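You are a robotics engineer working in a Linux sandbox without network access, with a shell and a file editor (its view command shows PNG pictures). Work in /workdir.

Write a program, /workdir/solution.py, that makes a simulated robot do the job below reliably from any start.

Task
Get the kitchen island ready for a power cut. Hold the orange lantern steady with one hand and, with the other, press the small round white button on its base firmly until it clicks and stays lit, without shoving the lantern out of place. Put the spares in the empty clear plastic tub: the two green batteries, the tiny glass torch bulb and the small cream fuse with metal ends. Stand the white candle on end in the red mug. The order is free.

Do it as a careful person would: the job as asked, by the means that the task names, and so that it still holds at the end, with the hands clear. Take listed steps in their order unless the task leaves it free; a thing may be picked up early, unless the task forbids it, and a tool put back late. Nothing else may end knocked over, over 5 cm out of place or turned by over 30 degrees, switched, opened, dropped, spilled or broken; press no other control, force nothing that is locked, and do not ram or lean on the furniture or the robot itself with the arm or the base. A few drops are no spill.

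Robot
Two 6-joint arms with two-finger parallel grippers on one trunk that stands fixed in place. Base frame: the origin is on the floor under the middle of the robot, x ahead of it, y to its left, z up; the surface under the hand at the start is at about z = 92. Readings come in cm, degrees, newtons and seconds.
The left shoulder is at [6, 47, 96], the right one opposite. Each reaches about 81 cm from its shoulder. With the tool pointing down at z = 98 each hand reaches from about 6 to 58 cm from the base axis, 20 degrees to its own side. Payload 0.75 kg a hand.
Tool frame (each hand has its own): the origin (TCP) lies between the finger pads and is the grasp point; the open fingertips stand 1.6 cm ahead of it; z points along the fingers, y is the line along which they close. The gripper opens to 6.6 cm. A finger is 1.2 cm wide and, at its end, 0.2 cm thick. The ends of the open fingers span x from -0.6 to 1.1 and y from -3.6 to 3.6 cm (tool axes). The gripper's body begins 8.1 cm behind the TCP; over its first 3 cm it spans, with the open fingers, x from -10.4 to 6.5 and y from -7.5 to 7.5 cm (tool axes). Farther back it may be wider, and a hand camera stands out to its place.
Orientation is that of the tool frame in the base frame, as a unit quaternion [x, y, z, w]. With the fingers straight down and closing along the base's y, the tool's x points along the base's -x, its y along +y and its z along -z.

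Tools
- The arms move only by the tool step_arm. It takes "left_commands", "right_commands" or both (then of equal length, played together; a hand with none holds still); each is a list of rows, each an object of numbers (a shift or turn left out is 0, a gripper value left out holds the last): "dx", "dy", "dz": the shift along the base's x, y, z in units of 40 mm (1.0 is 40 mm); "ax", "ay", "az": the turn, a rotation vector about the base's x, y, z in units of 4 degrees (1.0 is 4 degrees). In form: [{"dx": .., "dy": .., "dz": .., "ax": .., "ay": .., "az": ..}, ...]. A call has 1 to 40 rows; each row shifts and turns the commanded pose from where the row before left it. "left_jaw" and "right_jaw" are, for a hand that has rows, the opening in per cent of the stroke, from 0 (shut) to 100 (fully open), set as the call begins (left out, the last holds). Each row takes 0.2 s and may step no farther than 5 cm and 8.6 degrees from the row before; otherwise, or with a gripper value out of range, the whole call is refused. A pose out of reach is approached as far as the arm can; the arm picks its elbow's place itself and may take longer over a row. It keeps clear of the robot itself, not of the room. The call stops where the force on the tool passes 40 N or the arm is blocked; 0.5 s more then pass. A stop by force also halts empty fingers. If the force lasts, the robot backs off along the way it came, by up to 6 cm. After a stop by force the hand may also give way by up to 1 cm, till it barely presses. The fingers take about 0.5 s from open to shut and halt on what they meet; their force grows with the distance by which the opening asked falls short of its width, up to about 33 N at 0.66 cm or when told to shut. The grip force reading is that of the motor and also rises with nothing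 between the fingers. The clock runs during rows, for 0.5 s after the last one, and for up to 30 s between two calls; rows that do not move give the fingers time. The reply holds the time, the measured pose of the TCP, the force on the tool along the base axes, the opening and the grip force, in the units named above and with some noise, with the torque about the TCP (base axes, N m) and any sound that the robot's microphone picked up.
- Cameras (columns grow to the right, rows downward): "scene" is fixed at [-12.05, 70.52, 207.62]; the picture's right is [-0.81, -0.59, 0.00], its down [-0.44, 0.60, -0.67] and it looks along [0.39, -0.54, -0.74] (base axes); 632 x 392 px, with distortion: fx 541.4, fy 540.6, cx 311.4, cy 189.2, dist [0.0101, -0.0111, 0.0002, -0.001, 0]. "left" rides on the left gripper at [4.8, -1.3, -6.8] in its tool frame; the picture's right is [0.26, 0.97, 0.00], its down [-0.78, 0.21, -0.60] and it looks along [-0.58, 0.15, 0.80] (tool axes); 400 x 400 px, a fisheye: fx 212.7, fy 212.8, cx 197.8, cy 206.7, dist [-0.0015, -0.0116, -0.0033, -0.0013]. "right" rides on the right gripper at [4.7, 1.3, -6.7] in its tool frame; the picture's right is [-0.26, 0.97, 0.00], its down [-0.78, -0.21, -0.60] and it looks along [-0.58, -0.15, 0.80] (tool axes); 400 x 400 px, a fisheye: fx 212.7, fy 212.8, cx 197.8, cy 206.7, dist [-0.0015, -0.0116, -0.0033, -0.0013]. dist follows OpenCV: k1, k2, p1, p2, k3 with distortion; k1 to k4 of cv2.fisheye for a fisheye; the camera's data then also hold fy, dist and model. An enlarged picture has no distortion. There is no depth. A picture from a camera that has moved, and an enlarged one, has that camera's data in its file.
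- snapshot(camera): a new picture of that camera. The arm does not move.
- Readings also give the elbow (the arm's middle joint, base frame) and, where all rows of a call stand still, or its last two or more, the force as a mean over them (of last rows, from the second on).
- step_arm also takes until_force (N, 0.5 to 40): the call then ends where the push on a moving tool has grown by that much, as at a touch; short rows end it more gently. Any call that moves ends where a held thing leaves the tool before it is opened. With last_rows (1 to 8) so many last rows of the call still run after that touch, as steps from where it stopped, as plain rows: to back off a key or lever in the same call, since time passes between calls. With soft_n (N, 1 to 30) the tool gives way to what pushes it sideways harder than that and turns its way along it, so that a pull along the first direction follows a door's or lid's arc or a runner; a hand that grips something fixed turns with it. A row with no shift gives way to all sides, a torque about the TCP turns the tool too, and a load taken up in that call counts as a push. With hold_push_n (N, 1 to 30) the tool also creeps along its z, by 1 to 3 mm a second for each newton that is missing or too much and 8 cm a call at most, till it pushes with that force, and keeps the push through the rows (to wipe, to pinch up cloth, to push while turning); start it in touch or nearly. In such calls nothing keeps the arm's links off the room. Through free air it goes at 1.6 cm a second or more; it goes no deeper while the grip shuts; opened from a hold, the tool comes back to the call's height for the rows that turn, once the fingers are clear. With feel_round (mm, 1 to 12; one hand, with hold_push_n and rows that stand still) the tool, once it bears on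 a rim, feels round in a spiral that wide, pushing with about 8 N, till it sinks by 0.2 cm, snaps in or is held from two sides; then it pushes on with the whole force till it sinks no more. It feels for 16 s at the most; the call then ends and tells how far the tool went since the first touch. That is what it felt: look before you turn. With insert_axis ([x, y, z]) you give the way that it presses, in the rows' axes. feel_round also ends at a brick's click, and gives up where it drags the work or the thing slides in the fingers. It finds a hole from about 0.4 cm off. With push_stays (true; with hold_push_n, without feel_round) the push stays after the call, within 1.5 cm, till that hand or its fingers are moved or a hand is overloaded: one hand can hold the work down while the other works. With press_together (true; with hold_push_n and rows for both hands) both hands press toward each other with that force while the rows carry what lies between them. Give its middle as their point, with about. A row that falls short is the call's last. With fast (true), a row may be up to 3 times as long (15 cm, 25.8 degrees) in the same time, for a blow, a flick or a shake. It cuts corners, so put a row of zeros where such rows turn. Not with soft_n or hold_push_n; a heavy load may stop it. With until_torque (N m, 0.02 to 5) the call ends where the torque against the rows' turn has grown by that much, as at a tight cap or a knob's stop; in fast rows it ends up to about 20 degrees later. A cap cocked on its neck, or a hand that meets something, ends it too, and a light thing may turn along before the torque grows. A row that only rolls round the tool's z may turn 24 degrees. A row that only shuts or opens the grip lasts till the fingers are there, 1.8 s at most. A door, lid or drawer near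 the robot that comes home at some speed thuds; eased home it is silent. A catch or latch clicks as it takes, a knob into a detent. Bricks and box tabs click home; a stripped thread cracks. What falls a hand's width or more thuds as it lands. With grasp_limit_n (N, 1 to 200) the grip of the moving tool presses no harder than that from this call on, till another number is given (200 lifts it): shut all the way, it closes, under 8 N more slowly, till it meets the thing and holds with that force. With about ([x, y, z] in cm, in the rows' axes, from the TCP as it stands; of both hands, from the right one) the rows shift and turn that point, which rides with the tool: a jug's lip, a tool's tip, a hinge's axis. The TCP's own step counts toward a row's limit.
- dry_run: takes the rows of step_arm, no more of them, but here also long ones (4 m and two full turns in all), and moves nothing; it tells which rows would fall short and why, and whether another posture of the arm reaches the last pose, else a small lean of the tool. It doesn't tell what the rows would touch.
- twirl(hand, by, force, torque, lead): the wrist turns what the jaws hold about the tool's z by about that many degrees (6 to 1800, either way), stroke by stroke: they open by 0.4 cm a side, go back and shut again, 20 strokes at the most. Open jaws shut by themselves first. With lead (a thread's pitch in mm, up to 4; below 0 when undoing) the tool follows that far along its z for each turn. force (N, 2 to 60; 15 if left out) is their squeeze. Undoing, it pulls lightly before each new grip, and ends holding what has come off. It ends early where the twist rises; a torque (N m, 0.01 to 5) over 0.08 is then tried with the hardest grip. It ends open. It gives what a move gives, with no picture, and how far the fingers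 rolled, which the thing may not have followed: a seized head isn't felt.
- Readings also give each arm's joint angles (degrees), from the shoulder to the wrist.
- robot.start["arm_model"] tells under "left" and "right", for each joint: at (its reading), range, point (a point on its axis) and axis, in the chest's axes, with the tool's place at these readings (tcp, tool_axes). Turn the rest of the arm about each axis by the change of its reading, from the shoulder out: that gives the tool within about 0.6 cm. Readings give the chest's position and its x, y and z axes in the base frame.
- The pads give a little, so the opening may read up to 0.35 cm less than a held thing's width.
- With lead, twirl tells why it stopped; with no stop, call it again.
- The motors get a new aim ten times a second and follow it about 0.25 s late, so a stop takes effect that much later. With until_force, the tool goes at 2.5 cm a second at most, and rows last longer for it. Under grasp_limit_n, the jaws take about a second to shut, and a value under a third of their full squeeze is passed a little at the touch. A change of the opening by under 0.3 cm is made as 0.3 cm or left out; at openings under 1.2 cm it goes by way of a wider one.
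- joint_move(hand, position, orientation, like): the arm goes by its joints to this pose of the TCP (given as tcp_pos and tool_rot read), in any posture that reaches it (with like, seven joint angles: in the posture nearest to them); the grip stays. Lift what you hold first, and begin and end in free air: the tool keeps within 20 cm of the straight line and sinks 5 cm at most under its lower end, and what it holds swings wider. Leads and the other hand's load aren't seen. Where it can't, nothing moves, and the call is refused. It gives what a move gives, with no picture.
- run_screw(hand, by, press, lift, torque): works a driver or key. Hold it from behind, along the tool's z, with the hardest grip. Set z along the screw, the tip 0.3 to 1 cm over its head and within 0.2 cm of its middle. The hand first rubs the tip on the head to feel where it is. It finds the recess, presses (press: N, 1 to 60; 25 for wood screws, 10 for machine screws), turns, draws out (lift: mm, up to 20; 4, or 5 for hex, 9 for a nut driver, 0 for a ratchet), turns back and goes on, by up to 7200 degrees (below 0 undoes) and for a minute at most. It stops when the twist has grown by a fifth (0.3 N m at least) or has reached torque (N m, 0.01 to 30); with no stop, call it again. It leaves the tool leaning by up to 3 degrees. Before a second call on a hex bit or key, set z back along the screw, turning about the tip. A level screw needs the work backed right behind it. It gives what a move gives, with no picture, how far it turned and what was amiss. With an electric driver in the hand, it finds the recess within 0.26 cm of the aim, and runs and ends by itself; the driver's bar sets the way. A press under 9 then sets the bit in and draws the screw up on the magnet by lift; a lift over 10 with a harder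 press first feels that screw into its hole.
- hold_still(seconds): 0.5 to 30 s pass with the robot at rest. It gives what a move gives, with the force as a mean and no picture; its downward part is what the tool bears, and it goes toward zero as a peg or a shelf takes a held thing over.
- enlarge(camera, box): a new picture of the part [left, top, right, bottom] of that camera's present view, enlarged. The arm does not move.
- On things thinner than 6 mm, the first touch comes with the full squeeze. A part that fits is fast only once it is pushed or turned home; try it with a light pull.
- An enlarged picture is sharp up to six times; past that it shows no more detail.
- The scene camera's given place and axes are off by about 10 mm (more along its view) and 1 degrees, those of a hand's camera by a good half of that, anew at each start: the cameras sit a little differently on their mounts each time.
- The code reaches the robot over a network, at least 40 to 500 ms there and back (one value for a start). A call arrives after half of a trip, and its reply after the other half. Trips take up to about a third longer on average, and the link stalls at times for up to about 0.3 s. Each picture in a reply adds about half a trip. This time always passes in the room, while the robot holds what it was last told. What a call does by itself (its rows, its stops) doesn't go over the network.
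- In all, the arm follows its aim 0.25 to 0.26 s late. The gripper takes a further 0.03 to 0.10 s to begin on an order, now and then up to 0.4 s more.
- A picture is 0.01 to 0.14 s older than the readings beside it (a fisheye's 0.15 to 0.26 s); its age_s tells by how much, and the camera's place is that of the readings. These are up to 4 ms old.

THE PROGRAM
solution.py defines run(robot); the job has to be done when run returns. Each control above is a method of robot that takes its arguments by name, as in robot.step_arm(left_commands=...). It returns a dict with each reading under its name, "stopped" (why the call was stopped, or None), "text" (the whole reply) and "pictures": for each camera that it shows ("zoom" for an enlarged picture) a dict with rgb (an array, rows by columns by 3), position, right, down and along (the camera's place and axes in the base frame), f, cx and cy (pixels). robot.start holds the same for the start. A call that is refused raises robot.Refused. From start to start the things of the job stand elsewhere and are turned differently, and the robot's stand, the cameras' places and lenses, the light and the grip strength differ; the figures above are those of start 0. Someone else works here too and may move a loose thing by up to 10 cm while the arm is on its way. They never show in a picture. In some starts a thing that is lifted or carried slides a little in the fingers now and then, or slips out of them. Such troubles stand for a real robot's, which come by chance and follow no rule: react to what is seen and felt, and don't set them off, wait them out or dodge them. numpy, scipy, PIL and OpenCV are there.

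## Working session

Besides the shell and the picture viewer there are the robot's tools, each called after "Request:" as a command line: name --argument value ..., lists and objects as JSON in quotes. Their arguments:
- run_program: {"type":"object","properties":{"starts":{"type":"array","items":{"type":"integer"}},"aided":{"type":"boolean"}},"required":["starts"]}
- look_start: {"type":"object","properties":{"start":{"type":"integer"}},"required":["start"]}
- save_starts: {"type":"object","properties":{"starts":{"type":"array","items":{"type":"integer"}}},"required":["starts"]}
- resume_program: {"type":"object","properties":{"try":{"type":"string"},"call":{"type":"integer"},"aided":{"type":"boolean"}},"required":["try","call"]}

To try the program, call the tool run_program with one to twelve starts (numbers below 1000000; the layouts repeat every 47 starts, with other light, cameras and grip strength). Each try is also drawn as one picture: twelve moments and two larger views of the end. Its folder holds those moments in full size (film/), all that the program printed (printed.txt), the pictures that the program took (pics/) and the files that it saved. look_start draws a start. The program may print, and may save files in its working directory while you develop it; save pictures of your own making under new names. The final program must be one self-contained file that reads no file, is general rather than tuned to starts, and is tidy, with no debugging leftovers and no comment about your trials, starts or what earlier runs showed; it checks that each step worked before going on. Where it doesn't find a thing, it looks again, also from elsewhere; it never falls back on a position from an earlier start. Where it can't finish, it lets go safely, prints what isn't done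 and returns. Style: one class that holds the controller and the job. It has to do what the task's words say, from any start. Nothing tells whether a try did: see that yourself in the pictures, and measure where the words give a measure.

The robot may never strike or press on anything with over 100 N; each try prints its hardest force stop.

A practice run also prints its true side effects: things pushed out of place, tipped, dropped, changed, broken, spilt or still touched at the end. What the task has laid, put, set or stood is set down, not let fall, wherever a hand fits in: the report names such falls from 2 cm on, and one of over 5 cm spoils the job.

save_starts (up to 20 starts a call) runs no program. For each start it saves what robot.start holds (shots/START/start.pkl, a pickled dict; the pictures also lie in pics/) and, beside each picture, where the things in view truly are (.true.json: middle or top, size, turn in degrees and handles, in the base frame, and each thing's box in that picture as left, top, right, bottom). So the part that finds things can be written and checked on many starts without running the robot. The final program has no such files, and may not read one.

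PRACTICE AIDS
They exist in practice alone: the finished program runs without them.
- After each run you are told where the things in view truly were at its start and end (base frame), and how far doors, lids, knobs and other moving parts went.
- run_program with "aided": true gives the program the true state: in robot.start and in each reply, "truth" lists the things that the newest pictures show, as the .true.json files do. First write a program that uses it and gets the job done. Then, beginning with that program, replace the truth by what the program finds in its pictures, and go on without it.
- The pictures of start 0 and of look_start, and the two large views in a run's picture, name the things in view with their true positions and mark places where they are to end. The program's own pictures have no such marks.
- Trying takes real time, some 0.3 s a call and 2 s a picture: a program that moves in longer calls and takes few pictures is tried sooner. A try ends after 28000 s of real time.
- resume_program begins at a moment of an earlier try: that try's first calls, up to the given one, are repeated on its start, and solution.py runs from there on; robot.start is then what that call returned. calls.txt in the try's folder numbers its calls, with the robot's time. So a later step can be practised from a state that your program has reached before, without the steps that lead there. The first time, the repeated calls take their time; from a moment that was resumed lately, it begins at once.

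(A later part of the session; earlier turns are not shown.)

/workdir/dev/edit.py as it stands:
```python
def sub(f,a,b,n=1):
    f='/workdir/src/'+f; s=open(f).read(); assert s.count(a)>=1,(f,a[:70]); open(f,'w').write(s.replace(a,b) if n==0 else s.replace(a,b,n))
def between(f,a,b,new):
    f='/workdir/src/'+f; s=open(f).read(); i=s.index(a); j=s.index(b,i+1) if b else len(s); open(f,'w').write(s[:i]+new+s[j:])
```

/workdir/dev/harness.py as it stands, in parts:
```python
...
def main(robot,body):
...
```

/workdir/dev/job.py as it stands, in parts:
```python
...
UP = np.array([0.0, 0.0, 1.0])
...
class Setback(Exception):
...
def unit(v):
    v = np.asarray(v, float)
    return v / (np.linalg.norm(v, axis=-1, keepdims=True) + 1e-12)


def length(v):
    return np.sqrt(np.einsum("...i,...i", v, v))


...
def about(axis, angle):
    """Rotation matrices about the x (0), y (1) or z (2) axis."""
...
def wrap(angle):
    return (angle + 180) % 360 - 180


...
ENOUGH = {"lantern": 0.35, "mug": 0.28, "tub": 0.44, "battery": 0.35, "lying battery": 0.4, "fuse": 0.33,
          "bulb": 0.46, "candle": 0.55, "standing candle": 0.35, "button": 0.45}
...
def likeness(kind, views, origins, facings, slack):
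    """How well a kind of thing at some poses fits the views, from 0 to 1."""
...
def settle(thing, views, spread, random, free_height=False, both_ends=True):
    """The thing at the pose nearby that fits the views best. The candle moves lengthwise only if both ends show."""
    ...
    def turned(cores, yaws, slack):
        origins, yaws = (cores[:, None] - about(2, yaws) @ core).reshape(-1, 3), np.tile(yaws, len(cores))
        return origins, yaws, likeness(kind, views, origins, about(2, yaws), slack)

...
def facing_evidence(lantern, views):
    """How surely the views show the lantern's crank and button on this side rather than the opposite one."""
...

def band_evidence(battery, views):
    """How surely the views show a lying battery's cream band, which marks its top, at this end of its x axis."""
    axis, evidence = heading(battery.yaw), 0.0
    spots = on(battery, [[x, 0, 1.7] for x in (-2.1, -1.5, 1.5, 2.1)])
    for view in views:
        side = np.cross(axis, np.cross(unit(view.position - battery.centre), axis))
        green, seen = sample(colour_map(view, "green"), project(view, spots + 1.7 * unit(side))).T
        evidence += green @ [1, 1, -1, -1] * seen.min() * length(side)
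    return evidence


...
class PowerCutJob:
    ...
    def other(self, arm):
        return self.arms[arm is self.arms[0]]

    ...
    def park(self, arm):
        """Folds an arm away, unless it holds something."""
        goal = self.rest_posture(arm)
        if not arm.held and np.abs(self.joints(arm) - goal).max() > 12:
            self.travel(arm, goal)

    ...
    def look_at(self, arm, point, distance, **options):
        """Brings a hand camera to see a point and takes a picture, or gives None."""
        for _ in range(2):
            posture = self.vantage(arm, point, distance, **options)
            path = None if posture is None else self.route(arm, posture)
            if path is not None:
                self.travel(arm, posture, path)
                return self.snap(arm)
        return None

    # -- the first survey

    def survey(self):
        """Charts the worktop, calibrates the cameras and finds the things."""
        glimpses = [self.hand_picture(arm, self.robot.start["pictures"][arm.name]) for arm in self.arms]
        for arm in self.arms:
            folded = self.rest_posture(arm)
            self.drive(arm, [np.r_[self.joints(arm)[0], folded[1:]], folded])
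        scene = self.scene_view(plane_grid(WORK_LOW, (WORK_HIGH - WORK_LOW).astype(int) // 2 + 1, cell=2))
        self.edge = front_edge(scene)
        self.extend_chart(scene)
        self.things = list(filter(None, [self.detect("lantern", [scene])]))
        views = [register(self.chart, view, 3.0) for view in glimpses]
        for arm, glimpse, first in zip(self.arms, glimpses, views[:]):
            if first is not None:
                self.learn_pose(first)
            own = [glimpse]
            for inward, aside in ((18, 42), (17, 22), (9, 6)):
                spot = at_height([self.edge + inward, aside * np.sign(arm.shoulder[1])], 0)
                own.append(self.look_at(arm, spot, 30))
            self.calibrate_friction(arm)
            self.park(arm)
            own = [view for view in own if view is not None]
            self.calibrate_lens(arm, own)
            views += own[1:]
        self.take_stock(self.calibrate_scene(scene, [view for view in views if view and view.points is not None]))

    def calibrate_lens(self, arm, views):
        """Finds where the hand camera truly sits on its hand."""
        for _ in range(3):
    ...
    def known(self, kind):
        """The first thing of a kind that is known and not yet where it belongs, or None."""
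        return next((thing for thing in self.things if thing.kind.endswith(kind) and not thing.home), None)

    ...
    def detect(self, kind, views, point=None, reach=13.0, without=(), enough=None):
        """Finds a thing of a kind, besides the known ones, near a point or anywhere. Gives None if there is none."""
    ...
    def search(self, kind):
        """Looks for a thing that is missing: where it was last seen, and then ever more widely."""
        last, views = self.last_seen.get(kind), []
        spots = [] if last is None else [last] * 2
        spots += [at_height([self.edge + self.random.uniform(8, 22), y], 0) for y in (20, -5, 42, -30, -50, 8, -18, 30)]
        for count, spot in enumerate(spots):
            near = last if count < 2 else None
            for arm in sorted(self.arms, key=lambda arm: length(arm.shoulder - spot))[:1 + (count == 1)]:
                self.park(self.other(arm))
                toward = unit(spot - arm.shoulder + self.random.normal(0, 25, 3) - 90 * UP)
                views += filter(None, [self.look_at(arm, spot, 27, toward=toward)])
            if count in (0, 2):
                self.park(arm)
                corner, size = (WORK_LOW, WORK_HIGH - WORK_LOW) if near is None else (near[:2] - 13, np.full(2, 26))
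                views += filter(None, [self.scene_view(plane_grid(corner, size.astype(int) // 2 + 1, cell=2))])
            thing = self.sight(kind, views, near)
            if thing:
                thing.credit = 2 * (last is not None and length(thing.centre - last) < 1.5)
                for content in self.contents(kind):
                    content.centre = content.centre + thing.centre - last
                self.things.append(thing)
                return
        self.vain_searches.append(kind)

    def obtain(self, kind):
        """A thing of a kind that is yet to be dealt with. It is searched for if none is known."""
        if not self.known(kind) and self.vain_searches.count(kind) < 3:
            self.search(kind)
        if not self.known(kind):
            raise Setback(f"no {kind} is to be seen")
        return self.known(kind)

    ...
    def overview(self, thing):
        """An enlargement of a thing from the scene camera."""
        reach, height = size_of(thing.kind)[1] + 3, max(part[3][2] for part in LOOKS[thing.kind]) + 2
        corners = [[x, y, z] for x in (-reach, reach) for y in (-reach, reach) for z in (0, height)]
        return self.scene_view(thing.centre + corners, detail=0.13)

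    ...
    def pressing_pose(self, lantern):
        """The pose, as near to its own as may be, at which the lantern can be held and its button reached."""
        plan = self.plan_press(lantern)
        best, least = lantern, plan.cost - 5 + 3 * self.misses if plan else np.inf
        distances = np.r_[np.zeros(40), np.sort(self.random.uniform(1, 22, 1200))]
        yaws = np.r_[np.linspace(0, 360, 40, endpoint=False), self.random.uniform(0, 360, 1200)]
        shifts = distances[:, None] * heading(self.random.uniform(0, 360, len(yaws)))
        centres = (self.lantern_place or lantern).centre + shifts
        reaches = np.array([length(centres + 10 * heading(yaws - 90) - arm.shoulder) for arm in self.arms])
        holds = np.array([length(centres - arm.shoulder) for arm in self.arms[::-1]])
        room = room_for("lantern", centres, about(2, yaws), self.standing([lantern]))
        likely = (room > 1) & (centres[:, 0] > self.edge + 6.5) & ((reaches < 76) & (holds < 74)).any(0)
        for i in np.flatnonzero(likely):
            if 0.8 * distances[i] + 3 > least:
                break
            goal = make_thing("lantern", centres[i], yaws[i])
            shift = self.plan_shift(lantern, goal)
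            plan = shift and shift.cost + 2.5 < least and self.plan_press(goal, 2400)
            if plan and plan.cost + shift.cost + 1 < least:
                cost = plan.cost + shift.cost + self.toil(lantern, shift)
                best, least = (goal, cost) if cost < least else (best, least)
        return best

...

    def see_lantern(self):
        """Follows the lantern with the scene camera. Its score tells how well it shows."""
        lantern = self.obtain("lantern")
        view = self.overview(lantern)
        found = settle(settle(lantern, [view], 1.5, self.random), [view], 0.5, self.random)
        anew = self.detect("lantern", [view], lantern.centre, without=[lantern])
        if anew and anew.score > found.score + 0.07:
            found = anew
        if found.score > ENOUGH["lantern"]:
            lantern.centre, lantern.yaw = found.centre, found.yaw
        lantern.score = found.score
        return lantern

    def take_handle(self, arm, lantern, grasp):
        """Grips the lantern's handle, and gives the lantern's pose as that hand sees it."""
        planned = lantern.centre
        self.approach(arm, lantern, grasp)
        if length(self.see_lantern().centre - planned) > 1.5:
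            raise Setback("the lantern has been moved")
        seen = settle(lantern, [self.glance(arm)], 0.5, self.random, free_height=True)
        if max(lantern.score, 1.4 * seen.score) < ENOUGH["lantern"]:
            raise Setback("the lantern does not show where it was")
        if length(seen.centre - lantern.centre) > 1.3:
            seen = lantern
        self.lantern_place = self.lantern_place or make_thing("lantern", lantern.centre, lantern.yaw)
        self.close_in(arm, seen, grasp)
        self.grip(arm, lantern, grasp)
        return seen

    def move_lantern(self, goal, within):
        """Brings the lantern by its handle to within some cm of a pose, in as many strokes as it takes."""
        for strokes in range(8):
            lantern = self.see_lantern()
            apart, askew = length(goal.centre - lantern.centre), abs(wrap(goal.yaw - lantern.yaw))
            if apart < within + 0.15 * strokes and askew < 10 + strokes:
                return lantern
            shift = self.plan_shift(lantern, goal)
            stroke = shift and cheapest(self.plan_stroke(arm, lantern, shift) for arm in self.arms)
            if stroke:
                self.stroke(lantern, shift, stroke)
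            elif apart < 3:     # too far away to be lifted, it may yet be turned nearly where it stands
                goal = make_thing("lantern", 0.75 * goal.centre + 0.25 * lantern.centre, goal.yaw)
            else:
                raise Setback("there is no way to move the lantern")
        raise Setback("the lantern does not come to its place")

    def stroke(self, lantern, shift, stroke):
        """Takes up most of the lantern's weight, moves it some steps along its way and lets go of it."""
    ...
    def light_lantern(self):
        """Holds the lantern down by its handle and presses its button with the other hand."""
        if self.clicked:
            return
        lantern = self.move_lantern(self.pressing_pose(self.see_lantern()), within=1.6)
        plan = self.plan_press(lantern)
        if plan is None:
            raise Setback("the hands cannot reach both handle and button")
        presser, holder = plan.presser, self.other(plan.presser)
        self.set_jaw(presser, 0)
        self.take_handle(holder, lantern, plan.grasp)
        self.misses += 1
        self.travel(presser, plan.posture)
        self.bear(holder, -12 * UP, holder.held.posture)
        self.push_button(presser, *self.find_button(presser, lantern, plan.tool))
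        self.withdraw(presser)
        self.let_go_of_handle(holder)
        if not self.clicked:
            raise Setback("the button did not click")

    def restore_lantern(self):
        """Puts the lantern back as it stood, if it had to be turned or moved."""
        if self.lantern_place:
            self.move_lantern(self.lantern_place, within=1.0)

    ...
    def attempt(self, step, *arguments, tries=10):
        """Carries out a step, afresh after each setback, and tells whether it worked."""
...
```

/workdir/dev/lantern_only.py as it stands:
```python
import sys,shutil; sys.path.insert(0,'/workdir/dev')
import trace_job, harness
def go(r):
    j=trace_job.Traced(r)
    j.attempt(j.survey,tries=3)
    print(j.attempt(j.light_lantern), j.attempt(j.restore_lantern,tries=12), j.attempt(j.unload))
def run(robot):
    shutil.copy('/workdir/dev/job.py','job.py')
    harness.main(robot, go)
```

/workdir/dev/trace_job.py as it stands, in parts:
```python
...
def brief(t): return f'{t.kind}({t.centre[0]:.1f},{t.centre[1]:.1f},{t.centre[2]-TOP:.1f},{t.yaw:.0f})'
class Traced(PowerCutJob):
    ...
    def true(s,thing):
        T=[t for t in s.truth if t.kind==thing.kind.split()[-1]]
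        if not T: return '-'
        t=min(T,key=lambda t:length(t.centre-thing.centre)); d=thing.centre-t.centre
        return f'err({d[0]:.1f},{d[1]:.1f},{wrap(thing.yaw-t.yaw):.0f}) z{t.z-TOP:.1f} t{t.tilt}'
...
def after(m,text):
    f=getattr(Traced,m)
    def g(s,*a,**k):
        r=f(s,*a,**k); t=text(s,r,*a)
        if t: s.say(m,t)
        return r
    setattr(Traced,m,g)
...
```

```bash
cd /workdir; cp dev/job.py dev/job_v2a.py; PYTHONPATH=dev python3 - <<'E'
from edit import sub, between
sub('35_find.py','''def band_evidence(battery, views):''','''def turn_shows(lantern, views):
    """Whether the views tell the lantern's turn from all others. A handle seen edge-on may leave it in doubt."""
    facings = about(2, lantern.yaw + np.r_[0, 15:166:3, -165:-14:3])
    scores = likeness("lantern", views, np.tile(lantern.centre, (len(facings), 1)), facings, 0.35)
    return bool(scores[0] > max(scores[1:].max() + 0.04, ENOUGH["lantern"]) and facing_evidence(lantern, views) > 0.15)


def band_evidence(battery, views):''')
sub('50_see.py','''    # -- the first survey
''','''    def look_from_afar(self, arm, point, without=()):
        """A picture of a point and all round it from about the side of an arm's shoulder, or None."""
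        self.park(self.other(arm))
        toward = unit(point - arm.shoulder + self.random.normal(0, 25, 3) - 90 * UP)
        return self.look_at(arm, point, 27, toward=toward, without=without)

    # -- the first survey
''')
sub('50_see.py','''if view and view.points is not None]))
''','''if view and view.points is not None]))
        if self.known("lantern"):
            self.see_lantern()
''')
sub('60_track.py','''                self.park(self.other(arm))
                toward = unit(spot - arm.shoulder + self.random.normal(0, 25, 3) - 90 * UP)
                views += filter(None, [self.look_at(arm, spot, 27, toward=toward)])
''','''                views += filter(None, [self.look_from_afar(arm, spot)])
''')
between('80_lantern.py','    def see_lantern(self):','    def take_handle(self','''    def follow_lantern(self, lantern, views):
        """Corrects the lantern's pose by some views, and tells whether they show how it is turned."""
        fits = [settle(settle(lantern, views, 1.5, self.random), views, 0.5, self.random),
                self.detect("lantern", views, lantern.centre, without=[lantern])]
        found = max(filter(None, fits), key=lambda fit: fit.score + 0.1 * turn_shows(fit, views))
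        lantern.score, sure = found.score, turn_shows(found, views)
        if found.score > ENOUGH["lantern"]:
            lantern.centre, lantern.yaw = found.centre, found.yaw if sure or len(views) > 1 else lantern.yaw
        return sure

    def see_lantern(self):
        """Finds the lantern's pose by the scene camera and, while that is in doubt, by the hands' cameras too."""
        lantern = self.obtain("lantern")
        views = [self.overview(lantern)]
        sure = self.follow_lantern(lantern, views)
        for arm in sorted(self.arms, key=lambda arm: -length(arm.shoulder - views[0].position)):
            if not sure:
                views += filter(None, [self.look_from_afar(arm, lantern.centre + 15 * UP, [lantern])])
                sure = self.follow_lantern(lantern, views)
                self.park(arm)
        return lantern

''')
sub('80_lantern.py','''        if length(self.see_lantern().centre - planned) > 1.5:
''','''        self.follow_lantern(lantern, [self.overview(lantern)])
        if length(lantern.centre - planned) > 1.5:
''')
sub('80_lantern.py','''    def move_lantern(self, goal, within):''','''    def move_lantern(self, lantern, goal, within):''')
sub('80_lantern.py','''            lantern = self.see_lantern()
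            apart, askew''','''            apart, askew''')
sub('80_lantern.py','''                return lantern
            shift = self.plan_shift''','''                return
            shift = self.plan_shift''')
sub('80_lantern.py','''                self.stroke(lantern, shift, stroke)
''','''                self.stroke(lantern, shift, stroke)
                self.see_lantern()
''')
sub('80_lantern.py','''        lantern = self.move_lantern(self.pressing_pose(self.see_lantern()), within=1.6)
''','''        lantern = self.see_lantern()
        self.move_lantern(lantern, self.pressing_pose(lantern), within=1.6)
''')
sub('80_lantern.py','''            self.move_lantern(self.lantern_place, within=1.0)''','''            self.move_lantern(self.see_lantern(), self.lantern_place, within=1.0)''')
E
bash dev/build.sh; awk 'length>120' dev/job.py; diff dev/job_v2a.py dev/job.py | head -150
```

```text
886a887,893
> def turn_shows(lantern, views):
>     """Whether the views tell the lantern's turn from all others. A handle seen edge-on may leave it in doubt."""
>     facings = about(2, lantern.yaw + np.r_[0, 15:166:3, -165:-14:3])
>     scores = likeness("lantern", views, np.tile(lantern.centre, (len(facings), 1)), facings, 0.35)
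>     return bool(scores[0] > max(scores[1:].max() + 0.04, ENOUGH["lantern"]) and facing_evidence(lantern, views) > 0.15)
> 
> 
1384a1392,1397
>     def look_from_afar(self, arm, point, without=()):
>         """A picture of a point and all round it from about the side of an arm's shoulder, or None."""
>         self.park(self.other(arm))
>         toward = unit(point - arm.shoulder + self.random.normal(0, 25, 3) - 90 * UP)
>         return self.look_at(arm, point, 27, toward=toward, without=without)
> 
1410a1424,1425
>         if self.known("lantern"):
>             self.see_lantern()
1529,1531c1544
<                 self.park(self.other(arm))
<                 toward = unit(spot - arm.shoulder + self.random.normal(0, 25, 3) - 90 * UP)
<                 views += filter(None, [self.look_at(arm, spot, 27, toward=toward)])
---
>                 views += filter(None, [self.look_from_afar(arm, spot)])
1989a2003,2012
>     def follow_lantern(self, lantern, views):
>         """Corrects the lantern's pose by some views, and tells whether they show how it is turned."""
>         fits = [settle(settle(lantern, views, 1.5, self.random), views, 0.5, self.random),
>                 self.detect("lantern", views, lantern.centre, without=[lantern])]
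>         found = max(filter(None, fits), key=lambda fit: fit.score + 0.1 * turn_shows(fit, views))
>         lantern.score, sure = found.score, turn_shows(found, views)
>         if found.score > ENOUGH["lantern"]:
>             lantern.centre, lantern.yaw = found.centre, found.yaw if sure or len(views) > 1 else lantern.yaw
>         return sure
> 
1991c2014
<         """Follows the lantern with the scene camera. Its score tells how well it shows."""
---
>         """Finds the lantern's pose by the scene camera and, while that is in doubt, by the hands' cameras too."""
1993,2000c2016,2022
<         view = self.overview(lantern)
<         found = settle(settle(lantern, [view], 1.5, self.random), [view], 0.5, self.random)
<         anew = self.detect("lantern", [view], lantern.centre, without=[lantern])
<         if anew and anew.score > found.score + 0.07:
<             found = anew
<         if found.score > ENOUGH["lantern"]:
<             lantern.centre, lantern.yaw = found.centre, found.yaw
<         lantern.score = found.score
---
>         views = [self.overview(lantern)]
>         sure = self.follow_lantern(lantern, views)
>         for arm in sorted(self.arms, key=lambda arm: -length(arm.shoulder - views[0].position)):
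>             if not sure:
>                 views += filter(None, [self.look_from_afar(arm, lantern.centre + 15 * UP, [lantern])])
>                 sure = self.follow_lantern(lantern, views)
>                 self.park(arm)
2007c2029,2030
<         if length(self.see_lantern().centre - planned) > 1.5:
---
>         self.follow_lantern(lantern, [self.overview(lantern)])
>         if length(lantern.centre - planned) > 1.5:
2019c2042
<     def move_lantern(self, goal, within):
---
>     def move_lantern(self, lantern, goal, within):
2022d2044
<             lantern = self.see_lantern()
2025c2047
<                 return lantern
---
>                 return
2029a2052
>                 self.see_lantern()
2106c2129,2130
<         lantern = self.move_lantern(self.pressing_pose(self.see_lantern()), within=1.6)
---
>         lantern = self.see_lantern()
>         self.move_lantern(lantern, self.pressing_pose(lantern), within=1.6)
2125c2149
<             self.move_lantern(self.lantern_place, within=1.0)
---
>             self.move_lantern(self.see_lantern(), self.lantern_place, within=1.0)
```

```bash
cd /workdir; cat >> dev/trace_job.py <<'E'
def margin(L,views):
    F=about(2,L.yaw+np.r_[0,15:166:3,-165:-14:3]); sc=likeness('lantern',views,np.tile(L.centre,(len(F),1)),F,0.35); return f'margin {sc[0]-sc[1:].max():.3f} face {facing_evidence(L,views):.2f}'
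after('follow_lantern',lambda s,r,L,views:f'{len(views)} views sure {r} '+brief(L)+f' {L.score:.2f} '+margin(L,views)+' '+s.true(L)+(' reg' if getattr(views[-1],'points',None) is not None else ''))
E
cp dev/lantern_only.py solution.py
```

```text
(no output)
```

Request:
run_program --starts '[344,239,151,105,192,17,29,1001]' --aided true

```text
start 344: the program ran to its end; ended at 155 s after 88 calls; force stops 0; side effects: none; picture: runs/052_start344/film.png
truly, at the start (base frame, cm): wind-up lantern middle [52.7, -5.7, 105.4], turned -114.0 degrees; torch battery middle [67.7, 26.6, 95.0], turned 74.0 degrees; food tub middle [64.8, 16.3, 95.5], turned -100.0 degrees; torch battery middle [59.2, 41.0, 95.0], turned -150.0 degrees; torch bulb middle [53.9, 8.5, 92.6], turned -176.0 degrees; cartridge fuse middle [49.2, 31.3, 92.7], turned 22.0 degrees; household candle middle [51.7, -23.7, 93.0], turned -178.0 degrees; red mug middle [64.2, -35.3, 96.5], turned -133.0 degrees; lantern crank middle [49.1, -13.9, 95.5], turned to 0.0 degrees (shut 0.0, open 360.0)
truly, at the end (base frame, cm): wind-up lantern middle [52.7, -5.6, 105.4], turned -114.0 degrees; lantern switch middle [47.0, -3.0, 96.5], slid to -0.0 (shut 0.0, open 0.4); torch battery middle [67.7, 26.6, 95.0], turned 74.0 degrees; food tub middle [64.8, 16.3, 95.5], turned -100.0 degrees; torch battery middle [59.2, 41.0, 95.0], turned -150.0 degrees; torch bulb middle [53.9, 8.5, 92.6], turned -176.0 degrees; cartridge fuse middle [49.2, 31.3, 92.7], turned 22.0 degrees; household candle middle [51.7, -23.7, 93.0], turned -178.0 degrees; red mug middle [64.2, -35.3, 96.5], turned -133.0 degrees
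truly, parts that move: lantern crank turns from 0 (shut) to 360 (open) degrees: 0 at the start, 0 to 0 on the way, -0 at the end; lantern switch slides from 0 (shut) to 4 (open) mm: -0 at the start, -0 to 4 on the way, -0 at the end; island bowl cupboard right drawer slides from 0 (shut) to 300 (open) mm: 0 at the start, 0 to 0 on the way, 0 at the end; island gadget cupboard right drawer slides from 0 (shut) to 300 (open) mm: 0 at the start, 0 to 0 on the way, 0 at the end; island gadget cupboard left drawer slides from 0 (shut) to 300 (open) mm: 0 at the start, 0 to 0 on the way, 0 at the end

start 239: the program ran to its end; ended at 325 s after 130 calls; force stops 0; side effects: none; picture: runs/052_start239/film.png
truly, at the start (base frame, cm): wind-up lantern middle [48.1, -21.1, 105.4], turned 67.0 degrees; lantern switch middle [53.9, -23.6, 96.5], slid to -0.0 (shut 0.0, open 0.4); torch battery middle [36.6, 23.7, 95.0], turned -20.0 degrees; food tub middle [52.3, 9.0, 95.5], turned 0.0 degrees; torch battery middle [44.9, 37.2, 95.0], turned -37.0 degrees; torch bulb middle [33.9, -2.1, 92.6], turned -145.0 degrees; cartridge fuse middle [32.9, 11.6, 92.7], turned -102.0 degrees; household candle middle [33.6, -20.3, 93.0], turned 157.0 degrees; red mug middle [43.8, -39.0, 96.5], turned 107.0 degrees; sugar cane stick middle [59.2, 48.0, 93.4], turned -176.0 degrees; sugar cane stick middle [62.8, 48.0, 93.4], turned -4.0 degrees; juice glass middle [62.0, 30.0, 96.8], turned 90.0 degrees; juice glass middle [62.0, -28.0, 96.8], turned 90.0 degrees; sugar cane stick middle [66.8, 48.0, 93.4], turned -4.0 degrees; fried plantain piece middle [67.6, -48.4, 93.9], turned 90.0 degrees; fried plantain piece middle [67.6, -43.6, 93.9], turned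 90.0 degrees
truly, at the end (base frame, cm): wind-up lantern middle [48.3, -20.4, 105.4], turned 70.0 degrees; lantern switch middle [54.2, -22.6, 96.5], slid to -0.0 (shut 0.0, open 0.4); torch battery middle [36.6, 23.7, 95.0], turned -20.0 degrees; food tub middle [52.3, 9.1, 95.5], turned -1.0 degrees; torch battery middle [44.9, 37.2, 95.0], turned -37.0 degrees; torch bulb middle [33.9, -2.1, 92.6], turned -145.0 degrees; cartridge fuse middle [32.9, 11.6, 92.7], turned -102.0 degrees; household candle middle [33.6, -20.3, 93.0], turned 157.0 degrees; red mug middle [43.8, -39.0, 96.5], turned 107.0 degrees
truly, parts that move: lantern switch slides from 0 (shut) to 4 (open) mm: -0 at the start, -0 to 4 on the way, -0 at the end; island gadget cupboard right drawer slides from 0 (shut) to 300 (open) mm: 0 at the start, 0 to 0 on the way, 0 at the end; island bowl cupboard left drawer slides from 0 (shut) to 300 (open) mm: 0 at the start, 0 to 0 on the way, 0 at the end; cane mill crank turns from 0 (shut) to 360 (open) degrees: -0 at the start, -0 to -0 on the way, -0 at the end; island bowl cupboard right drawer slides from 0 (shut) to 300 (open) mm: 0 at the start, 0 to 0 on the way, 0 at the end; lantern crank turns from 0 (shut) to 360 (open) degrees: 0 at the start, 0 to 0 on the way, 0 at the end; island gadget cupboard left drawer slides from 0 (shut) to 300 (open) mm: 0 at the start, 0 to 0 on the way, 0 at the end

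start 151: the program ran to its end; ended at 188 s after 92 calls; force stops 0; side effects: none; picture: runs/052_start151/film.png
truly, at the start (base frame, cm): wind-up lantern middle [50.5, -12.4, 105.4], turned -44.0 degrees; torch battery middle [37.8, 12.8, 95.0], turned -16.0 degrees; food tub middle [54.1, 6.0, 95.5], turned -24.0 degrees; torch battery middle [58.7, 25.6, 95.0], turned 49.0 degrees; torch bulb middle [40.1, 0.0, 92.6], turned -32.0 degrees; cartridge fuse middle [36.1, 6.2, 92.7], turned 3.0 degrees; household candle middle [39.0, -17.7, 93.0], turned -4.0 degrees; red mug middle [50.7, -40.6, 96.5], turned -53.0 degrees; sugar cane stick middle [64.2, 43.0, 93.4], turned -176.0 degrees; sugar cane stick middle [67.8, 43.0, 93.4], turned -4.0 degrees; lantern crank middle [56.9, -18.6, 95.5], turned to 0.0 degrees (shut 0.0, open 360.0); juice glass middle [67.0, -33.0, 96.8], turned 90.0 degrees
truly, at the end (base frame, cm): wind-up lantern middle [50.8, -11.8, 105.4], turned -51.0 degrees; lantern switch middle [45.8, -15.8, 96.5], slid to -0.0 (shut 0.0, open 0.4); torch battery middle [37.8, 12.8, 95.0], turned -16.0 degrees; food tub middle [54.1, 6.0, 95.5], turned -24.0 degrees; torch battery middle [58.7, 25.6, 95.0], turned 49.0 degrees; torch bulb middle [40.1, 0.0, 92.6], turned -32.0 degrees; cartridge fuse middle [36.1, 6.2, 92.7], turned 3.0 degrees; household candle middle [39.0, -17.7, 93.0], turned -4.0 degrees; red mug middle [50.7, -40.6, 96.5], turned -53.0 degrees
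truly, parts that move: lantern crank turns from 0 (shut) to 360 (open) degrees: 0 at the start, 0 to 0.1 on the way, 0.1 at the end; lantern switch slides from 0 (shut) to 4 (open) mm: -0 at the start, -0 to 4 on the way, -0 at the end; island bowl cupboard left drawer slides from 0 (shut) to 300 (open) mm: 0 at the start, 0 to 0 on the way, 0 at the end; cane mill crank turns from 0 (shut) to 360 (open) degrees: -0 at the start, -0 to -0 on the way, -0 at the end; island bowl cupboard right drawer slides from 0 (shut) to 300 (open) mm: 0 at the start, 0 to 0 on the way, 0 at the end; island gadget cupboard left drawer slides from 0 (shut) to 300 (open) mm: 0 at the start, 0 to 0 on the way, 0 at the end; coconut grater crank turns from 0 (shut) to 360 (open) degrees: 0 at the start, 0 to 0 on the way, 0 at the end

start 105: the program ran to its end; ended at 161 s after 93 calls; force stops 0; side effects: none; picture: runs/052_start105/film.png
truly, at the start (base frame, cm): wind-up lantern middle [55.1, -4.6, 105.4], turned -174.0 degrees; lantern switch middle [54.4, 1.7, 96.5], slid to -0.0 (shut 0.0, open 0.4); torch battery middle [39.6, 40.2, 95.0], turned 127.0 degrees; food tub middle [57.6, 27.0, 95.5], turned -3.0 degrees; torch battery middle [48.9, 49.4, 95.0], turned -168.0 degrees; torch bulb middle [47.4, 8.7, 92.6], turned -69.0 degrees; cartridge fuse middle [46.5, 27.9, 92.7], turned 27.0 degrees; household candle middle [40.2, -9.3, 93.0], turned -12.0 degrees; red mug middle [54.4, -29.3, 96.5], turned 108.0 degrees; lantern crank middle [46.3, -5.6, 95.5], turned to 0.0 degrees (shut 0.0, open 360.0); island gadget cupboard right drawer middle [51.8, -46.6, 76.8], slid to 0.0 (shut 0.0, open 30.0)
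truly, at the end (base frame, cm): wind-up lantern middle [55.1, -4.6, 105.4], turned -174.0 degrees; lantern switch middle [54.4, 1.7, 96.5], slid to -0.0 (shut 0.0, open 0.4); torch battery middle [39.6, 40.2, 95.0], turned 127.0 degrees; food tub middle [57.6, 27.0, 95.5], turned -3.0 degrees; torch battery middle [48.9, 49.4, 95.0], turned -168.0 degrees; torch bulb middle [47.4, 8.7, 92.6], turned -69.0 degrees; cartridge fuse middle [46.5, 27.9, 92.7], turned 27.0 degrees; household candle middle [40.2, -9.3, 93.0], turned -12.0 degrees; red mug middle [54.4, -29.3, 96.5], turned 108.0 degrees
truly, parts that move: lantern switch slides from 0 (shut) to 4 (open) mm: -0 at the start, -0 to 4 on the way, -0 at the end; lantern crank turns from 0 (shut) to 360 (open) degrees: 0 at the start, 0 to 0 on the way, 0 at the end; island gadget cupboard right drawer slides from 0 (shut) to 300 (open) mm: 0 at the start, 0 to 0 on the way, 0 at the end; island gadget cupboard left drawer slides from 0 (shut) to 300 (open) mm: 0 at the start, 0 to 0 on the way, 0 at the end

start 192: the program ran to its end; ended at 278 s after 127 calls; force stops 0; side effects: none; picture: runs/052_start192/film.png
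truly, at the start (base frame, cm): wind-up lantern middle [48.1, -21.1, 105.4], turned 67.0 degrees; lantern switch middle [53.9, -23.6, 96.5], slid to -0.0 (shut 0.0, open 0.4); torch battery middle [36.6, 23.7, 95.0], turned -20.0 degrees; food tub middle [52.3, 9.0, 95.5], turned 0.0 degrees; torch battery middle [44.9, 37.2, 95.0], turned -37.0 degrees; torch bulb middle [33.9, -2.1, 92.6], turned -145.0 degrees; cartridge fuse middle [32.9, 11.6, 92.7], turned -102.0 degrees; household candle middle [33.6, -20.3, 93.0], turned 157.0 degrees; red mug middle [43.8, -39.0, 96.5], turned 107.0 degrees; lantern crank middle [51.6, -12.9, 95.5], turned to 0.0 degrees (shut 0.0, open 360.0); sugar cane stick middle [59.2, 48.0, 93.4], turned -176.0 degrees; sugar cane stick middle [62.8, 48.0, 93.4], turned -4.0 degrees; juice glass middle [62.0, 30.0, 96.8], turned 90.0 degrees; juice glass middle [63.0, -5.0, 96.8], turned 90.0 degrees
truly, at the end (base frame, cm): wind-up lantern middle [48.1, -21.2, 105.4], turned 68.0 degrees; lantern switch middle [54.0, -23.6, 96.5], slid to -0.0 (shut 0.0, open 0.4); torch battery middle [36.6, 23.7, 95.0], turned -20.0 degrees; food tub middle [52.3, 9.0, 95.5], turned 0.0 degrees; torch battery middle [44.9, 37.2, 95.0], turned -37.0 degrees; torch bulb middle [33.9, -2.1, 92.6], turned -145.0 degrees; cartridge fuse middle [32.9, 11.6, 92.7], turned -102.0 degrees; household candle middle [33.6, -20.3, 93.0], turned 157.0 degrees; red mug middle [43.8, -39.0, 96.5], turned 107.0 degrees; sugar cane stick middle [59.2, 48.0, 93.4], turned -176.0 degrees
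truly, parts that move: lantern switch slides from 0 (shut) to 4 (open) mm: -0 at the start, -0 to 4 on the way, -0 at the end; lantern crank turns from 0 (shut) to 360 (open) degrees: 0 at the start, 0 to 0 on the way, -0 at the end; island bowl cupboard left drawer slides from 0 (shut) to 300 (open) mm: 0 at the start, 0 to 0 on the way, 0 at the end; cane mill crank turns from 0 (shut) to 360 (open) degrees: -0 at the start, -0 to -0 on the way, -0 at the end; island gadget cupboard left drawer slides from 0 (shut) to 300 (open) mm: 0 at the start, 0 to 0 on the way, 0 at the end

start 17: the program ran to its end; ended at 243 s after 129 calls; force stops 0; side effects: none; picture: runs/052_start17/film.png
truly, at the start (base frame, cm): wind-up lantern middle [46.1, -19.3, 105.4], turned 122.0 degrees; lantern switch middle [51.5, -15.9, 96.5], slid to -0.0 (shut 0.0, open 0.4); torch battery middle [43.9, 20.1, 95.0], turned 172.0 degrees; food tub middle [52.7, 1.4, 95.5], turned 90.0 degrees; torch battery middle [36.5, 14.6, 95.0], turned -147.0 degrees; torch bulb middle [32.3, -2.2, 92.6], turned -68.0 degrees; cartridge fuse middle [39.5, 4.1, 92.7], turned -174.0 degrees; household candle middle [39.0, -39.7, 93.0], turned -178.0 degrees; red mug middle [51.2, -38.2, 96.5], turned 111.0 degrees; lantern crank middle [41.4, -11.8, 95.5], turned to 0.0 degrees (shut 0.0, open 360.0); sugar cane stick middle [59.2, 38.0, 93.4], turned -176.0 degrees; sugar cane stick middle [62.8, 38.0, 93.4], turned -4.0 degrees; juice glass middle [63.0, -15.0, 96.8], turned 90.0 degrees; juice glass middle [65.0, 60.0, 96.8], turned 90.0 degrees; juice glass middle [62.0, -38.0, 96.8], turned 90.0 degrees
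truly, at the end (base frame, cm): wind-up lantern middle [46.2, -18.9, 105.4], turned 123.0 degrees; lantern switch middle [51.6, -15.5, 96.5], slid to -0.0 (shut 0.0, open 0.4); torch battery middle [43.9, 20.1, 95.0], turned 172.0 degrees; food tub middle [52.7, 1.4, 95.5], turned 90.0 degrees; torch battery middle [36.5, 14.6, 95.0], turned -147.0 degrees; torch bulb middle [32.3, -2.2, 92.6], turned -68.0 degrees; cartridge fuse middle [39.5, 4.1, 92.7], turned -174.0 degrees; household candle middle [39.0, -39.7, 93.0], turned -178.0 degrees; red mug middle [51.2, -38.2, 96.5], turned 111.0 degrees; sugar cane stick middle [59.2, 38.0, 93.4], turned -176.0 degrees; juice glass middle [62.0, -38.0, 96.8], turned 90.0 degrees
truly, parts that move: lantern switch slides from 0 (shut) to 4 (open) mm: -0 at the start, -0 to 4 on the way, -0 at the end; lantern crank turns from 0 (shut) to 360 (open) degrees: 0 at the start, -0.1 to 0 on the way, -0.1 at the end; island bowl cupboard left drawer slides from 0 (shut) to 300 (open) mm: 0 at the start, 0 to 0 on the way, 0 at the end; cane mill crank turns from 0 (shut) to 360 (open) degrees: -0 at the start, -0 to -0 on the way, -0 at the end; island bowl cupboard right drawer slides from 0 (shut) to 300 (open) mm: 0 at the start, 0 to 0 on the way, 0 at the end

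start 29: the program ran to its end; ended at 163 s after 89 calls; force stops 0; side effects: none; picture: runs/052_start29/film.png
truly, at the start (base frame, cm): wind-up lantern middle [62.1, -1.6, 105.4], turned -35.0 degrees; lantern switch middle [58.4, -6.8, 96.5], slid to -0.0 (shut 0.0, open 0.4); torch battery middle [60.5, 31.7, 95.0], turned -155.0 degrees; food tub middle [65.0, 19.8, 95.5], turned -89.0 degrees; torch battery middle [54.2, 30.9, 95.0], turned -57.0 degrees; torch bulb middle [46.4, 17.7, 92.6], turned -55.0 degrees; cartridge fuse middle [47.4, 10.0, 92.7], turned 64.0 degrees; household candle middle [52.2, -24.9, 93.0], turned 20.0 degrees; red mug middle [58.8, -43.6, 96.5], turned -72.0 degrees
truly, at the end (base frame, cm): wind-up lantern middle [62.0, -1.6, 105.4], turned -33.0 degrees; lantern switch middle [58.5, -6.9, 96.5], slid to -0.0 (shut 0.0, open 0.4); torch battery middle [60.5, 31.7, 95.0], turned -155.0 degrees; food tub middle [65.0, 19.8, 95.5], turned -89.0 degrees; torch battery middle [54.2, 30.9, 95.0], turned -57.0 degrees; torch bulb middle [46.4, 17.7, 92.6], turned -55.0 degrees; cartridge fuse middle [47.4, 10.0, 92.7], turned 64.0 degrees; household candle middle [52.2, -24.9, 93.0], turned 20.0 degrees; red mug middle [58.8, -43.6, 96.5], turned -72.0 degrees
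truly, parts that move: lantern switch slides from 0 (shut) to 4 (open) mm: -0 at the start, -0 to 4 on the way, -0 at the end; island bowl cupboard right drawer slides from 0 (shut) to 300 (open) mm: 0 at the start, 0 to 0 on the way, 0 at the end; lantern crank turns from 0 (shut) to 360 (open) degrees: 0 at the start, -0.1 to 0 on the way, -0.1 at the end; island gadget cupboard left drawer slides from 0 (shut) to 300 (open) mm: 0 at the start, 0 to 0 on the way, 0 at the end

start 1001: the program ran to its end; ended at 314 s after 163 calls; force stops 0; side effects: none; picture: runs/052_start1001/film.png
truly, at the start (base frame, cm): wind-up lantern middle [58.0, -26.7, 105.4], turned 176.0 degrees; lantern switch middle [58.5, -20.4, 96.5], slid to -0.0 (shut 0.0, open 0.4); torch battery middle [49.9, 19.1, 95.0], turned 27.0 degrees; food tub middle [46.5, -9.9, 95.5], turned -105.0 degrees; torch battery middle [46.4, 26.1, 95.0], turned -146.0 degrees; torch bulb middle [38.8, 0.4, 92.6], turned 2.0 degrees; cartridge fuse middle [44.9, 10.8, 92.7], turned -89.0 degrees; household candle middle [35.1, -44.7, 93.0], turned 150.0 degrees; red mug middle [51.9, -56.6, 96.5], turned -94.0 degrees; sugar cane stick middle [59.2, 38.0, 93.4], turned -176.0 degrees; sugar cane stick middle [62.8, 38.0, 93.4], turned -4.0 degrees; juice glass middle [65.0, 60.0, 96.8], turned 90.0 degrees
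truly, at the end (base frame, cm): wind-up lantern middle [58.1, -27.0, 105.4], turned 174.0 degrees; lantern switch middle [58.7, -20.7, 96.5], slid to -0.0 (shut 0.0, open 0.4); torch battery middle [49.9, 19.1, 95.0], turned 27.0 degrees; food tub middle [46.5, -9.9, 95.5], turned -105.0 degrees; torch battery middle [46.4, 26.1, 95.0], turned -146.0 degrees; torch bulb middle [38.8, 0.4, 92.6], turned 2.0 degrees; cartridge fuse middle [44.9, 10.8, 92.7], turned -89.0 degrees; household candle middle [35.1, -44.7, 93.0], turned 150.0 degrees; red mug middle [51.9, -56.6, 96.5], turned -94.0 degrees; lantern crank middle [49.2, -26.0, 95.5], turned to 0.0 degrees (shut 0.0, open 360.0); sugar cane stick middle [59.2, 38.0, 93.4], turned -176.0 degrees; juice glass middle [62.0, -38.0, 96.8], turned 90.0 degrees
truly, parts that move: lantern switch slides from 0 (shut) to 4 (open) mm: -0 at the start, -0 to 4 on the way, -0 at the end; lantern crank turns from 0 (shut) to 360 (open) degrees: 0 at the start, 0 to 0 on the way, 0 at the end; island bowl cupboard left drawer slides from 0 (shut) to 300 (open) mm: 0 at the start, 0 to 0 on the way, 0 at the end; cane mill crank turns from 0 (shut) to 360 (open) degrees: -0 at the start, -0 to -0 on the way, -0 at the end; island bowl cupboard right drawer slides from 0 (shut) to 300 (open) mm: 0 at the start, 0 to 0 on the way, 0 at the end; citrus press lever turns from 0 (shut) to 80 (open) degrees: -0 at the start, -0 to -0 on the way, -0 at the end
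```

```bash
cd /workdir; cp dev/final_v1.py solution.py; for d in runs/052_*; do echo "== $d"; grep -h -E "follow_lantern|SETBACK|^True|^False|   lantern\(" $d/log.txt | sed 's/  */ /g; s/follow_lantern //; s/ z13.4 t0//' | cut -c1-130; done
```

```text
== runs/052_start1001
 28 49s lantern(58.0,-26.8,0.0,176) 0.62 err(0.0,-0.1,-0)
 29 49s 1 views sure True lantern(58.1,-26.8,0.0,176) 0.62 margin 0.127 face 0.31 err(0.1,-0.1,0)
 32 64s 1 views sure True lantern(58.1,-26.8,0.0,176) 0.62 margin 0.141 face 0.31 err(0.1,-0.1,0)
 35 74s 1 views sure True lantern(58.1,-26.8,0.0,176) 0.62 margin 0.136 face 0.32 err(0.1,-0.1,0)
 45 88s SETBACK the right arm was stopped: stopped in row 7 (right hand): the held thing left the tool; the commanded pose is now 
 49 94s SETBACK the lantern has slipped out of the right hand
 55 102s 1 views sure True lantern(58.1,-27.3,0.0,172) 0.64 margin 0.149 face 0.32 err(0.0,-0.0,1)
 57 113s 1 views sure True lantern(58.1,-27.3,0.0,172) 0.64 margin 0.154 face 0.35 err(0.0,-0.0,1)
 81 162s 1 views sure False lantern(44.1,-22.3,0.0,-143) 0.51 margin 0.029 face 0.46 err(0.2,-0.1,-0)
 83 166s 2 views sure True lantern(44.1,-22.2,0.0,-143) 0.62 margin 0.086 face 0.63 err(0.2,0.0,-0)
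 87 180s 1 views sure False lantern(44.1,-22.2,0.0,-143) 0.53 margin 0.029 face 0.45 err(0.2,-0.0,-0)
 128 244s 1 views sure False lantern(44.1,-22.5,0.0,-145) 0.54 margin 0.022 face 0.40 err(0.1,-0.1,0)
 130 250s 2 views sure True lantern(44.1,-22.5,0.0,-145) 0.54 margin 0.100 face 0.41 err(0.1,-0.1,-0) reg
 133 259s 1 views sure False lantern(44.1,-22.5,0.0,-145) 0.53 margin 0.028 face 0.42 err(0.1,-0.1,-0)
 161 312s 1 views sure True lantern(58.1,-27.1,0.0,174) 0.63 margin 0.137 face 0.30 err(0.0,-0.1,0)
True True True
== runs/052_start105
 28 45s lantern(55.4,-4.5,0.0,-173) 0.64 err(0.3,0.1,1)
 29 45s 1 views sure False lantern(55.4,-4.5,0.0,-173) 0.57 margin -0.004 face 0.43 err(0.3,0.1,1)
 31 62s 2 views sure True lantern(55.3,-4.5,0.0,-175) 0.63 margin 0.128 face 0.79 err(0.2,0.1,-1) reg
 35 69s 1 views sure False lantern(55.3,-4.5,0.0,-175) 0.57 margin -0.003 face 0.44 err(0.2,0.1,-1)
 37 74s 2 views sure True lantern(55.3,-4.6,0.0,-174) 0.60 margin 0.114 face 0.90 err(0.2,0.0,-0) reg
 42 92s 1 views sure False lantern(55.4,-4.5,0.0,-174) 0.56 margin 0.007 face 0.42 err(0.3,0.1,-0)
 88 149s 1 views sure False lantern(55.4,-4.5,0.0,-174) 0.57 margin -0.000 face 0.43 err(0.3,0.1,0)
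 90 154s 2 views sure True lantern(55.3,-4.5,0.0,-174) 0.56 margin 0.116 face 0.72 err(0.2,0.1,0) reg
True True True
== runs/052_start151
 28 56s lantern(49.9,-12.8,0.0,-44) 0.60 err(-0.6,-0.4,-0)
 29 56s 1 views sure False lantern(49.9,-12.6,0.0,-44) 0.55 margin 0.016 face 0.33 err(-0.6,-0.2,-0)
 31 72s 2 views sure True lantern(50.0,-13.0,0.0,-44) 0.66 margin 0.135 face 0.80 err(-0.5,-0.6,-0)
 35 78s 1 views sure False lantern(49.9,-12.6,0.0,-44) 0.56 margin 0.010 face 0.32 err(-0.6,-0.2,-0)
 37 83s 2 views sure True lantern(50.0,-12.8,0.0,-44) 0.68 margin 0.135 face 0.77 err(-0.5,-0.4,-0) reg
 43 105s 1 views sure False lantern(50.0,-12.7,0.0,-44) 0.44 margin -0.018 face 0.09 err(-0.5,-0.3,-0)
 87 176s 1 views sure False lantern(50.2,-12.0,0.0,-46) 0.55 margin -0.016 face 0.33 err(-0.6,-0.2,5)
 89 181s 2 views sure True lantern(50.3,-12.4,0.0,-53) 0.58 margin 0.082 face 0.80 err(-0.5,-0.6,-2)
True True True
== runs/052_start17
 26 42s lantern(46.4,-19.1,0.0,123) 0.69 err(0.3,0.2,1)
 27 42s 1 views sure True lantern(46.7,-18.9,0.0,123) 0.56 margin 0.091 face 0.28 err(0.6,0.4,1)
 30 56s 1 views sure True lantern(46.6,-19.0,0.0,123) 0.56 margin 0.092 face 0.34 err(0.5,0.3,1)
 33 79s 1 views sure True lantern(46.7,-18.9,0.0,124) 0.56 margin 0.086 face 0.30 err(0.6,0.4,2)
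 52 110s 1 views sure False lantern(47.0,-19.6,0.0,-164) 0.41 margin -0.015 face 0.39 err(0.7,0.2,1)
 54 113s 2 views sure False lantern(46.8,-19.5,0.0,-165) 0.50 margin 0.037 face 0.81 err(0.5,0.3,-0)
 57 122s 3 views sure True lantern(46.7,-19.5,0.0,-165) 0.53 margin 0.081 face 1.04 err(0.4,0.3,-0)
 61 137s 1 views sure False lantern(47.2,-19.7,0.0,-165) 0.41 margin -0.033 face 0.37 err(0.9,0.1,-0)
 103 196s 1 views sure False lantern(46.9,-19.6,0.0,-167) 0.43 margin -0.023 face 0.36 err(0.6,0.3,0)
 105 200s 2 views sure True lantern(46.3,-19.8,0.0,-167) 0.45 margin 0.074 face 0.39 err(0.0,0.1,0) reg
 108 209s 1 views sure False lantern(47.0,-19.6,0.0,-167) 0.41 margin -0.033 face 0.36 err(0.7,0.3,0)
 127 240s 1 views sure True lantern(46.9,-18.5,0.0,125) 0.53 margin 0.097 face 0.16 err(0.7,0.4,2)
True True True
== runs/052_start192
 26 48s lantern(48.3,-21.2,0.0,66) 0.66 err(0.2,-0.1,-1)
 27 48s 1 views sure True lantern(48.2,-21.5,0.0,68) 0.56 margin 0.093 face 0.59 err(0.1,-0.4,1)
 30 59s 1 views sure True lantern(48.1,-21.5,0.0,67) 0.55 margin 0.089 face 0.60 err(0.0,-0.4,0)
 33 93s 1 views sure True lantern(48.3,-21.5,0.0,68) 0.57 margin 0.088 face 0.54 err(0.2,-0.4,1)
 53 134s 1 views sure False lantern(47.8,-22.4,0.0,-163) 0.45 margin 0.006 face 0.34 err(0.1,-0.4,2)
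 55 137s 2 views sure True lantern(47.3,-22.5,0.0,-167) 0.50 margin 0.062 face 0.76 err(-0.4,-0.5,-2)
 59 153s 1 views sure False lantern(47.8,-22.3,0.0,-167) 0.45 margin -0.022 face 0.35 err(0.1,-0.3,-2)
 100 220s 1 views sure False lantern(47.9,-22.6,0.0,-167) 0.45 margin -0.022 face 0.37 err(0.1,-0.4,0)
 102 224s 2 views sure True lantern(47.3,-22.5,0.0,-169) 0.55 margin 0.076 face 0.78 err(-0.5,-0.3,-2)
 105 232s 1 views sure False lantern(47.7,-22.4,0.0,-169) 0.40 margin -0.015 face 0.36 err(-0.1,-0.2,-2)
 125 275s 1 views sure True lantern(48.1,-21.6,0.0,68) 0.53 margin 0.094 face 0.60 err(0.0,-0.4,-0)
True True True
== runs/052_start239
 26 50s lantern(48.0,-21.3,0.0,67) 0.61 err(-0.1,-0.2,-0)
 27 50s 1 views sure True lantern(48.1,-21.4,0.0,68) 0.56 margin 0.090 face 0.47 err(0.0,-0.3,1)
 30 67s 1 views sure True lantern(48.2,-21.4,0.0,67) 0.56 margin 0.093 face 0.45 err(0.1,-0.3,0)
 33 105s 1 views sure True lantern(48.1,-21.4,0.0,67) 0.56 margin 0.099 face 0.49 err(0.0,-0.3,0)
 54 154s 1 views sure False lantern(48.8,-21.9,0.0,-164) 0.46 margin -0.025 face 0.38 err(0.1,-0.3,-0)
 56 158s 2 views sure True lantern(48.2,-22.3,0.0,-164) 0.55 margin 0.086 face 0.41 err(-0.5,-0.7,-0) reg
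 60 176s 1 views sure False lantern(49.0,-21.9,0.0,-164) 0.45 margin -0.024 face 0.41 err(0.3,-0.3,-0)
 104 260s 1 views sure False lantern(48.8,-22.2,0.0,-164) 0.47 margin -0.021 face 0.37 err(-0.1,-0.3,0)
 106 265s 2 views sure True lantern(48.4,-22.6,0.0,-165) 0.52 margin 0.075 face 0.31 err(-0.5,-0.7,-1) reg
 109 274s 1 views sure False lantern(48.8,-22.2,0.0,-165) 0.48 margin -0.026 face 0.37 err(-0.1,-0.3,-1)
 128 321s 1 views sure True lantern(48.2,-20.8,0.0,70) 0.59 margin 0.108 face 0.57 err(-0.1,-0.4,-0)
True True True
== runs/052_start29
 26 51s lantern(62.5,-2.4,0.0,-36) 0.61 err(0.4,-0.8,-1)
 27 51s 1 views sure True lantern(62.4,-2.0,0.0,-37) 0.55 margin 0.046 face 0.34 err(0.3,-0.4,-2)
 30 67s 1 views sure False lantern(62.4,-2.0,0.0,-37) 0.58 margin 0.044 face 0.34 err(0.3,-0.4,-2)
 32 72s 2 views sure True lantern(62.5,-2.3,0.0,-36) 0.65 margin 0.162 face 0.80 err(0.4,-0.7,-1) reg
 38 92s 1 views sure False lantern(62.4,-2.0,0.0,-36) 0.62 margin 0.016 face 0.33 err(0.3,-0.4,-1)
 87 160s 1 views sure True lantern(62.3,-2.0,0.0,-35) 0.58 margin 0.046 face 0.33 err(0.3,-0.4,-2)
True True True
== runs/052_start344
 26 44s lantern(52.4,-5.8,0.0,-115) 0.48 err(-0.3,-0.1,-1)
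 27 44s 1 views sure False lantern(52.4,-5.7,0.0,-115) 0.50 margin -0.011 face 0.35 err(-0.3,-0.0,-1)
 29 57s 2 views sure True lantern(52.4,-5.8,0.0,-113) 0.55 margin 0.101 face 0.82 err(-0.3,-0.1,1) reg
 33 63s 1 views sure False lantern(52.4,-5.7,0.0,-113) 0.48 margin 0.001 face 0.35 err(-0.3,-0.0,1)
 35 67s 2 views sure True lantern(52.3,-6.0,0.0,-114) 0.60 margin 0.123 face 0.66 err(-0.4,-0.3,0) reg
 40 84s 1 views sure False lantern(52.4,-5.8,0.0,-114) 0.49 margin 0.003 face 0.35 err(-0.3,-0.1,0)
 83 144s 1 views sure False lantern(52.5,-5.7,0.0,-115) 0.46 margin -0.008 face 0.34 err(-0.2,-0.1,-1)
 85 148s 2 views sure True lantern(52.4,-5.9,0.0,-114) 0.60 margin 0.123 face 0.70 err(-0.3,-0.3,-0) reg
True True True
```

```bash
cd /workdir; cat > dev/exp_yaw.py <<'E'
"""Practice only: spoils the estimate of the lantern's turn and sees whether it is found again."""
import sys,shutil; sys.path.insert(0,'/workdir/dev')
import trace_job, harness
from job import wrap
def go(r):
    j=trace_job.Traced(r)
    j.attempt(j.survey,tries=3); L=j.known('lantern'); yaw=L.yaw
    for d in (53,-18,90,180,-120):
        L.yaw=wrap(yaw+d); print('SPOILT',d); j.attempt(j.see_lantern)
def run(robot):
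    shutil.copy('/workdir/dev/job.py','job.py')
    harness.main(robot, go)
E
cp dev/exp_yaw.py solution.py
```

```text
(no output)
```

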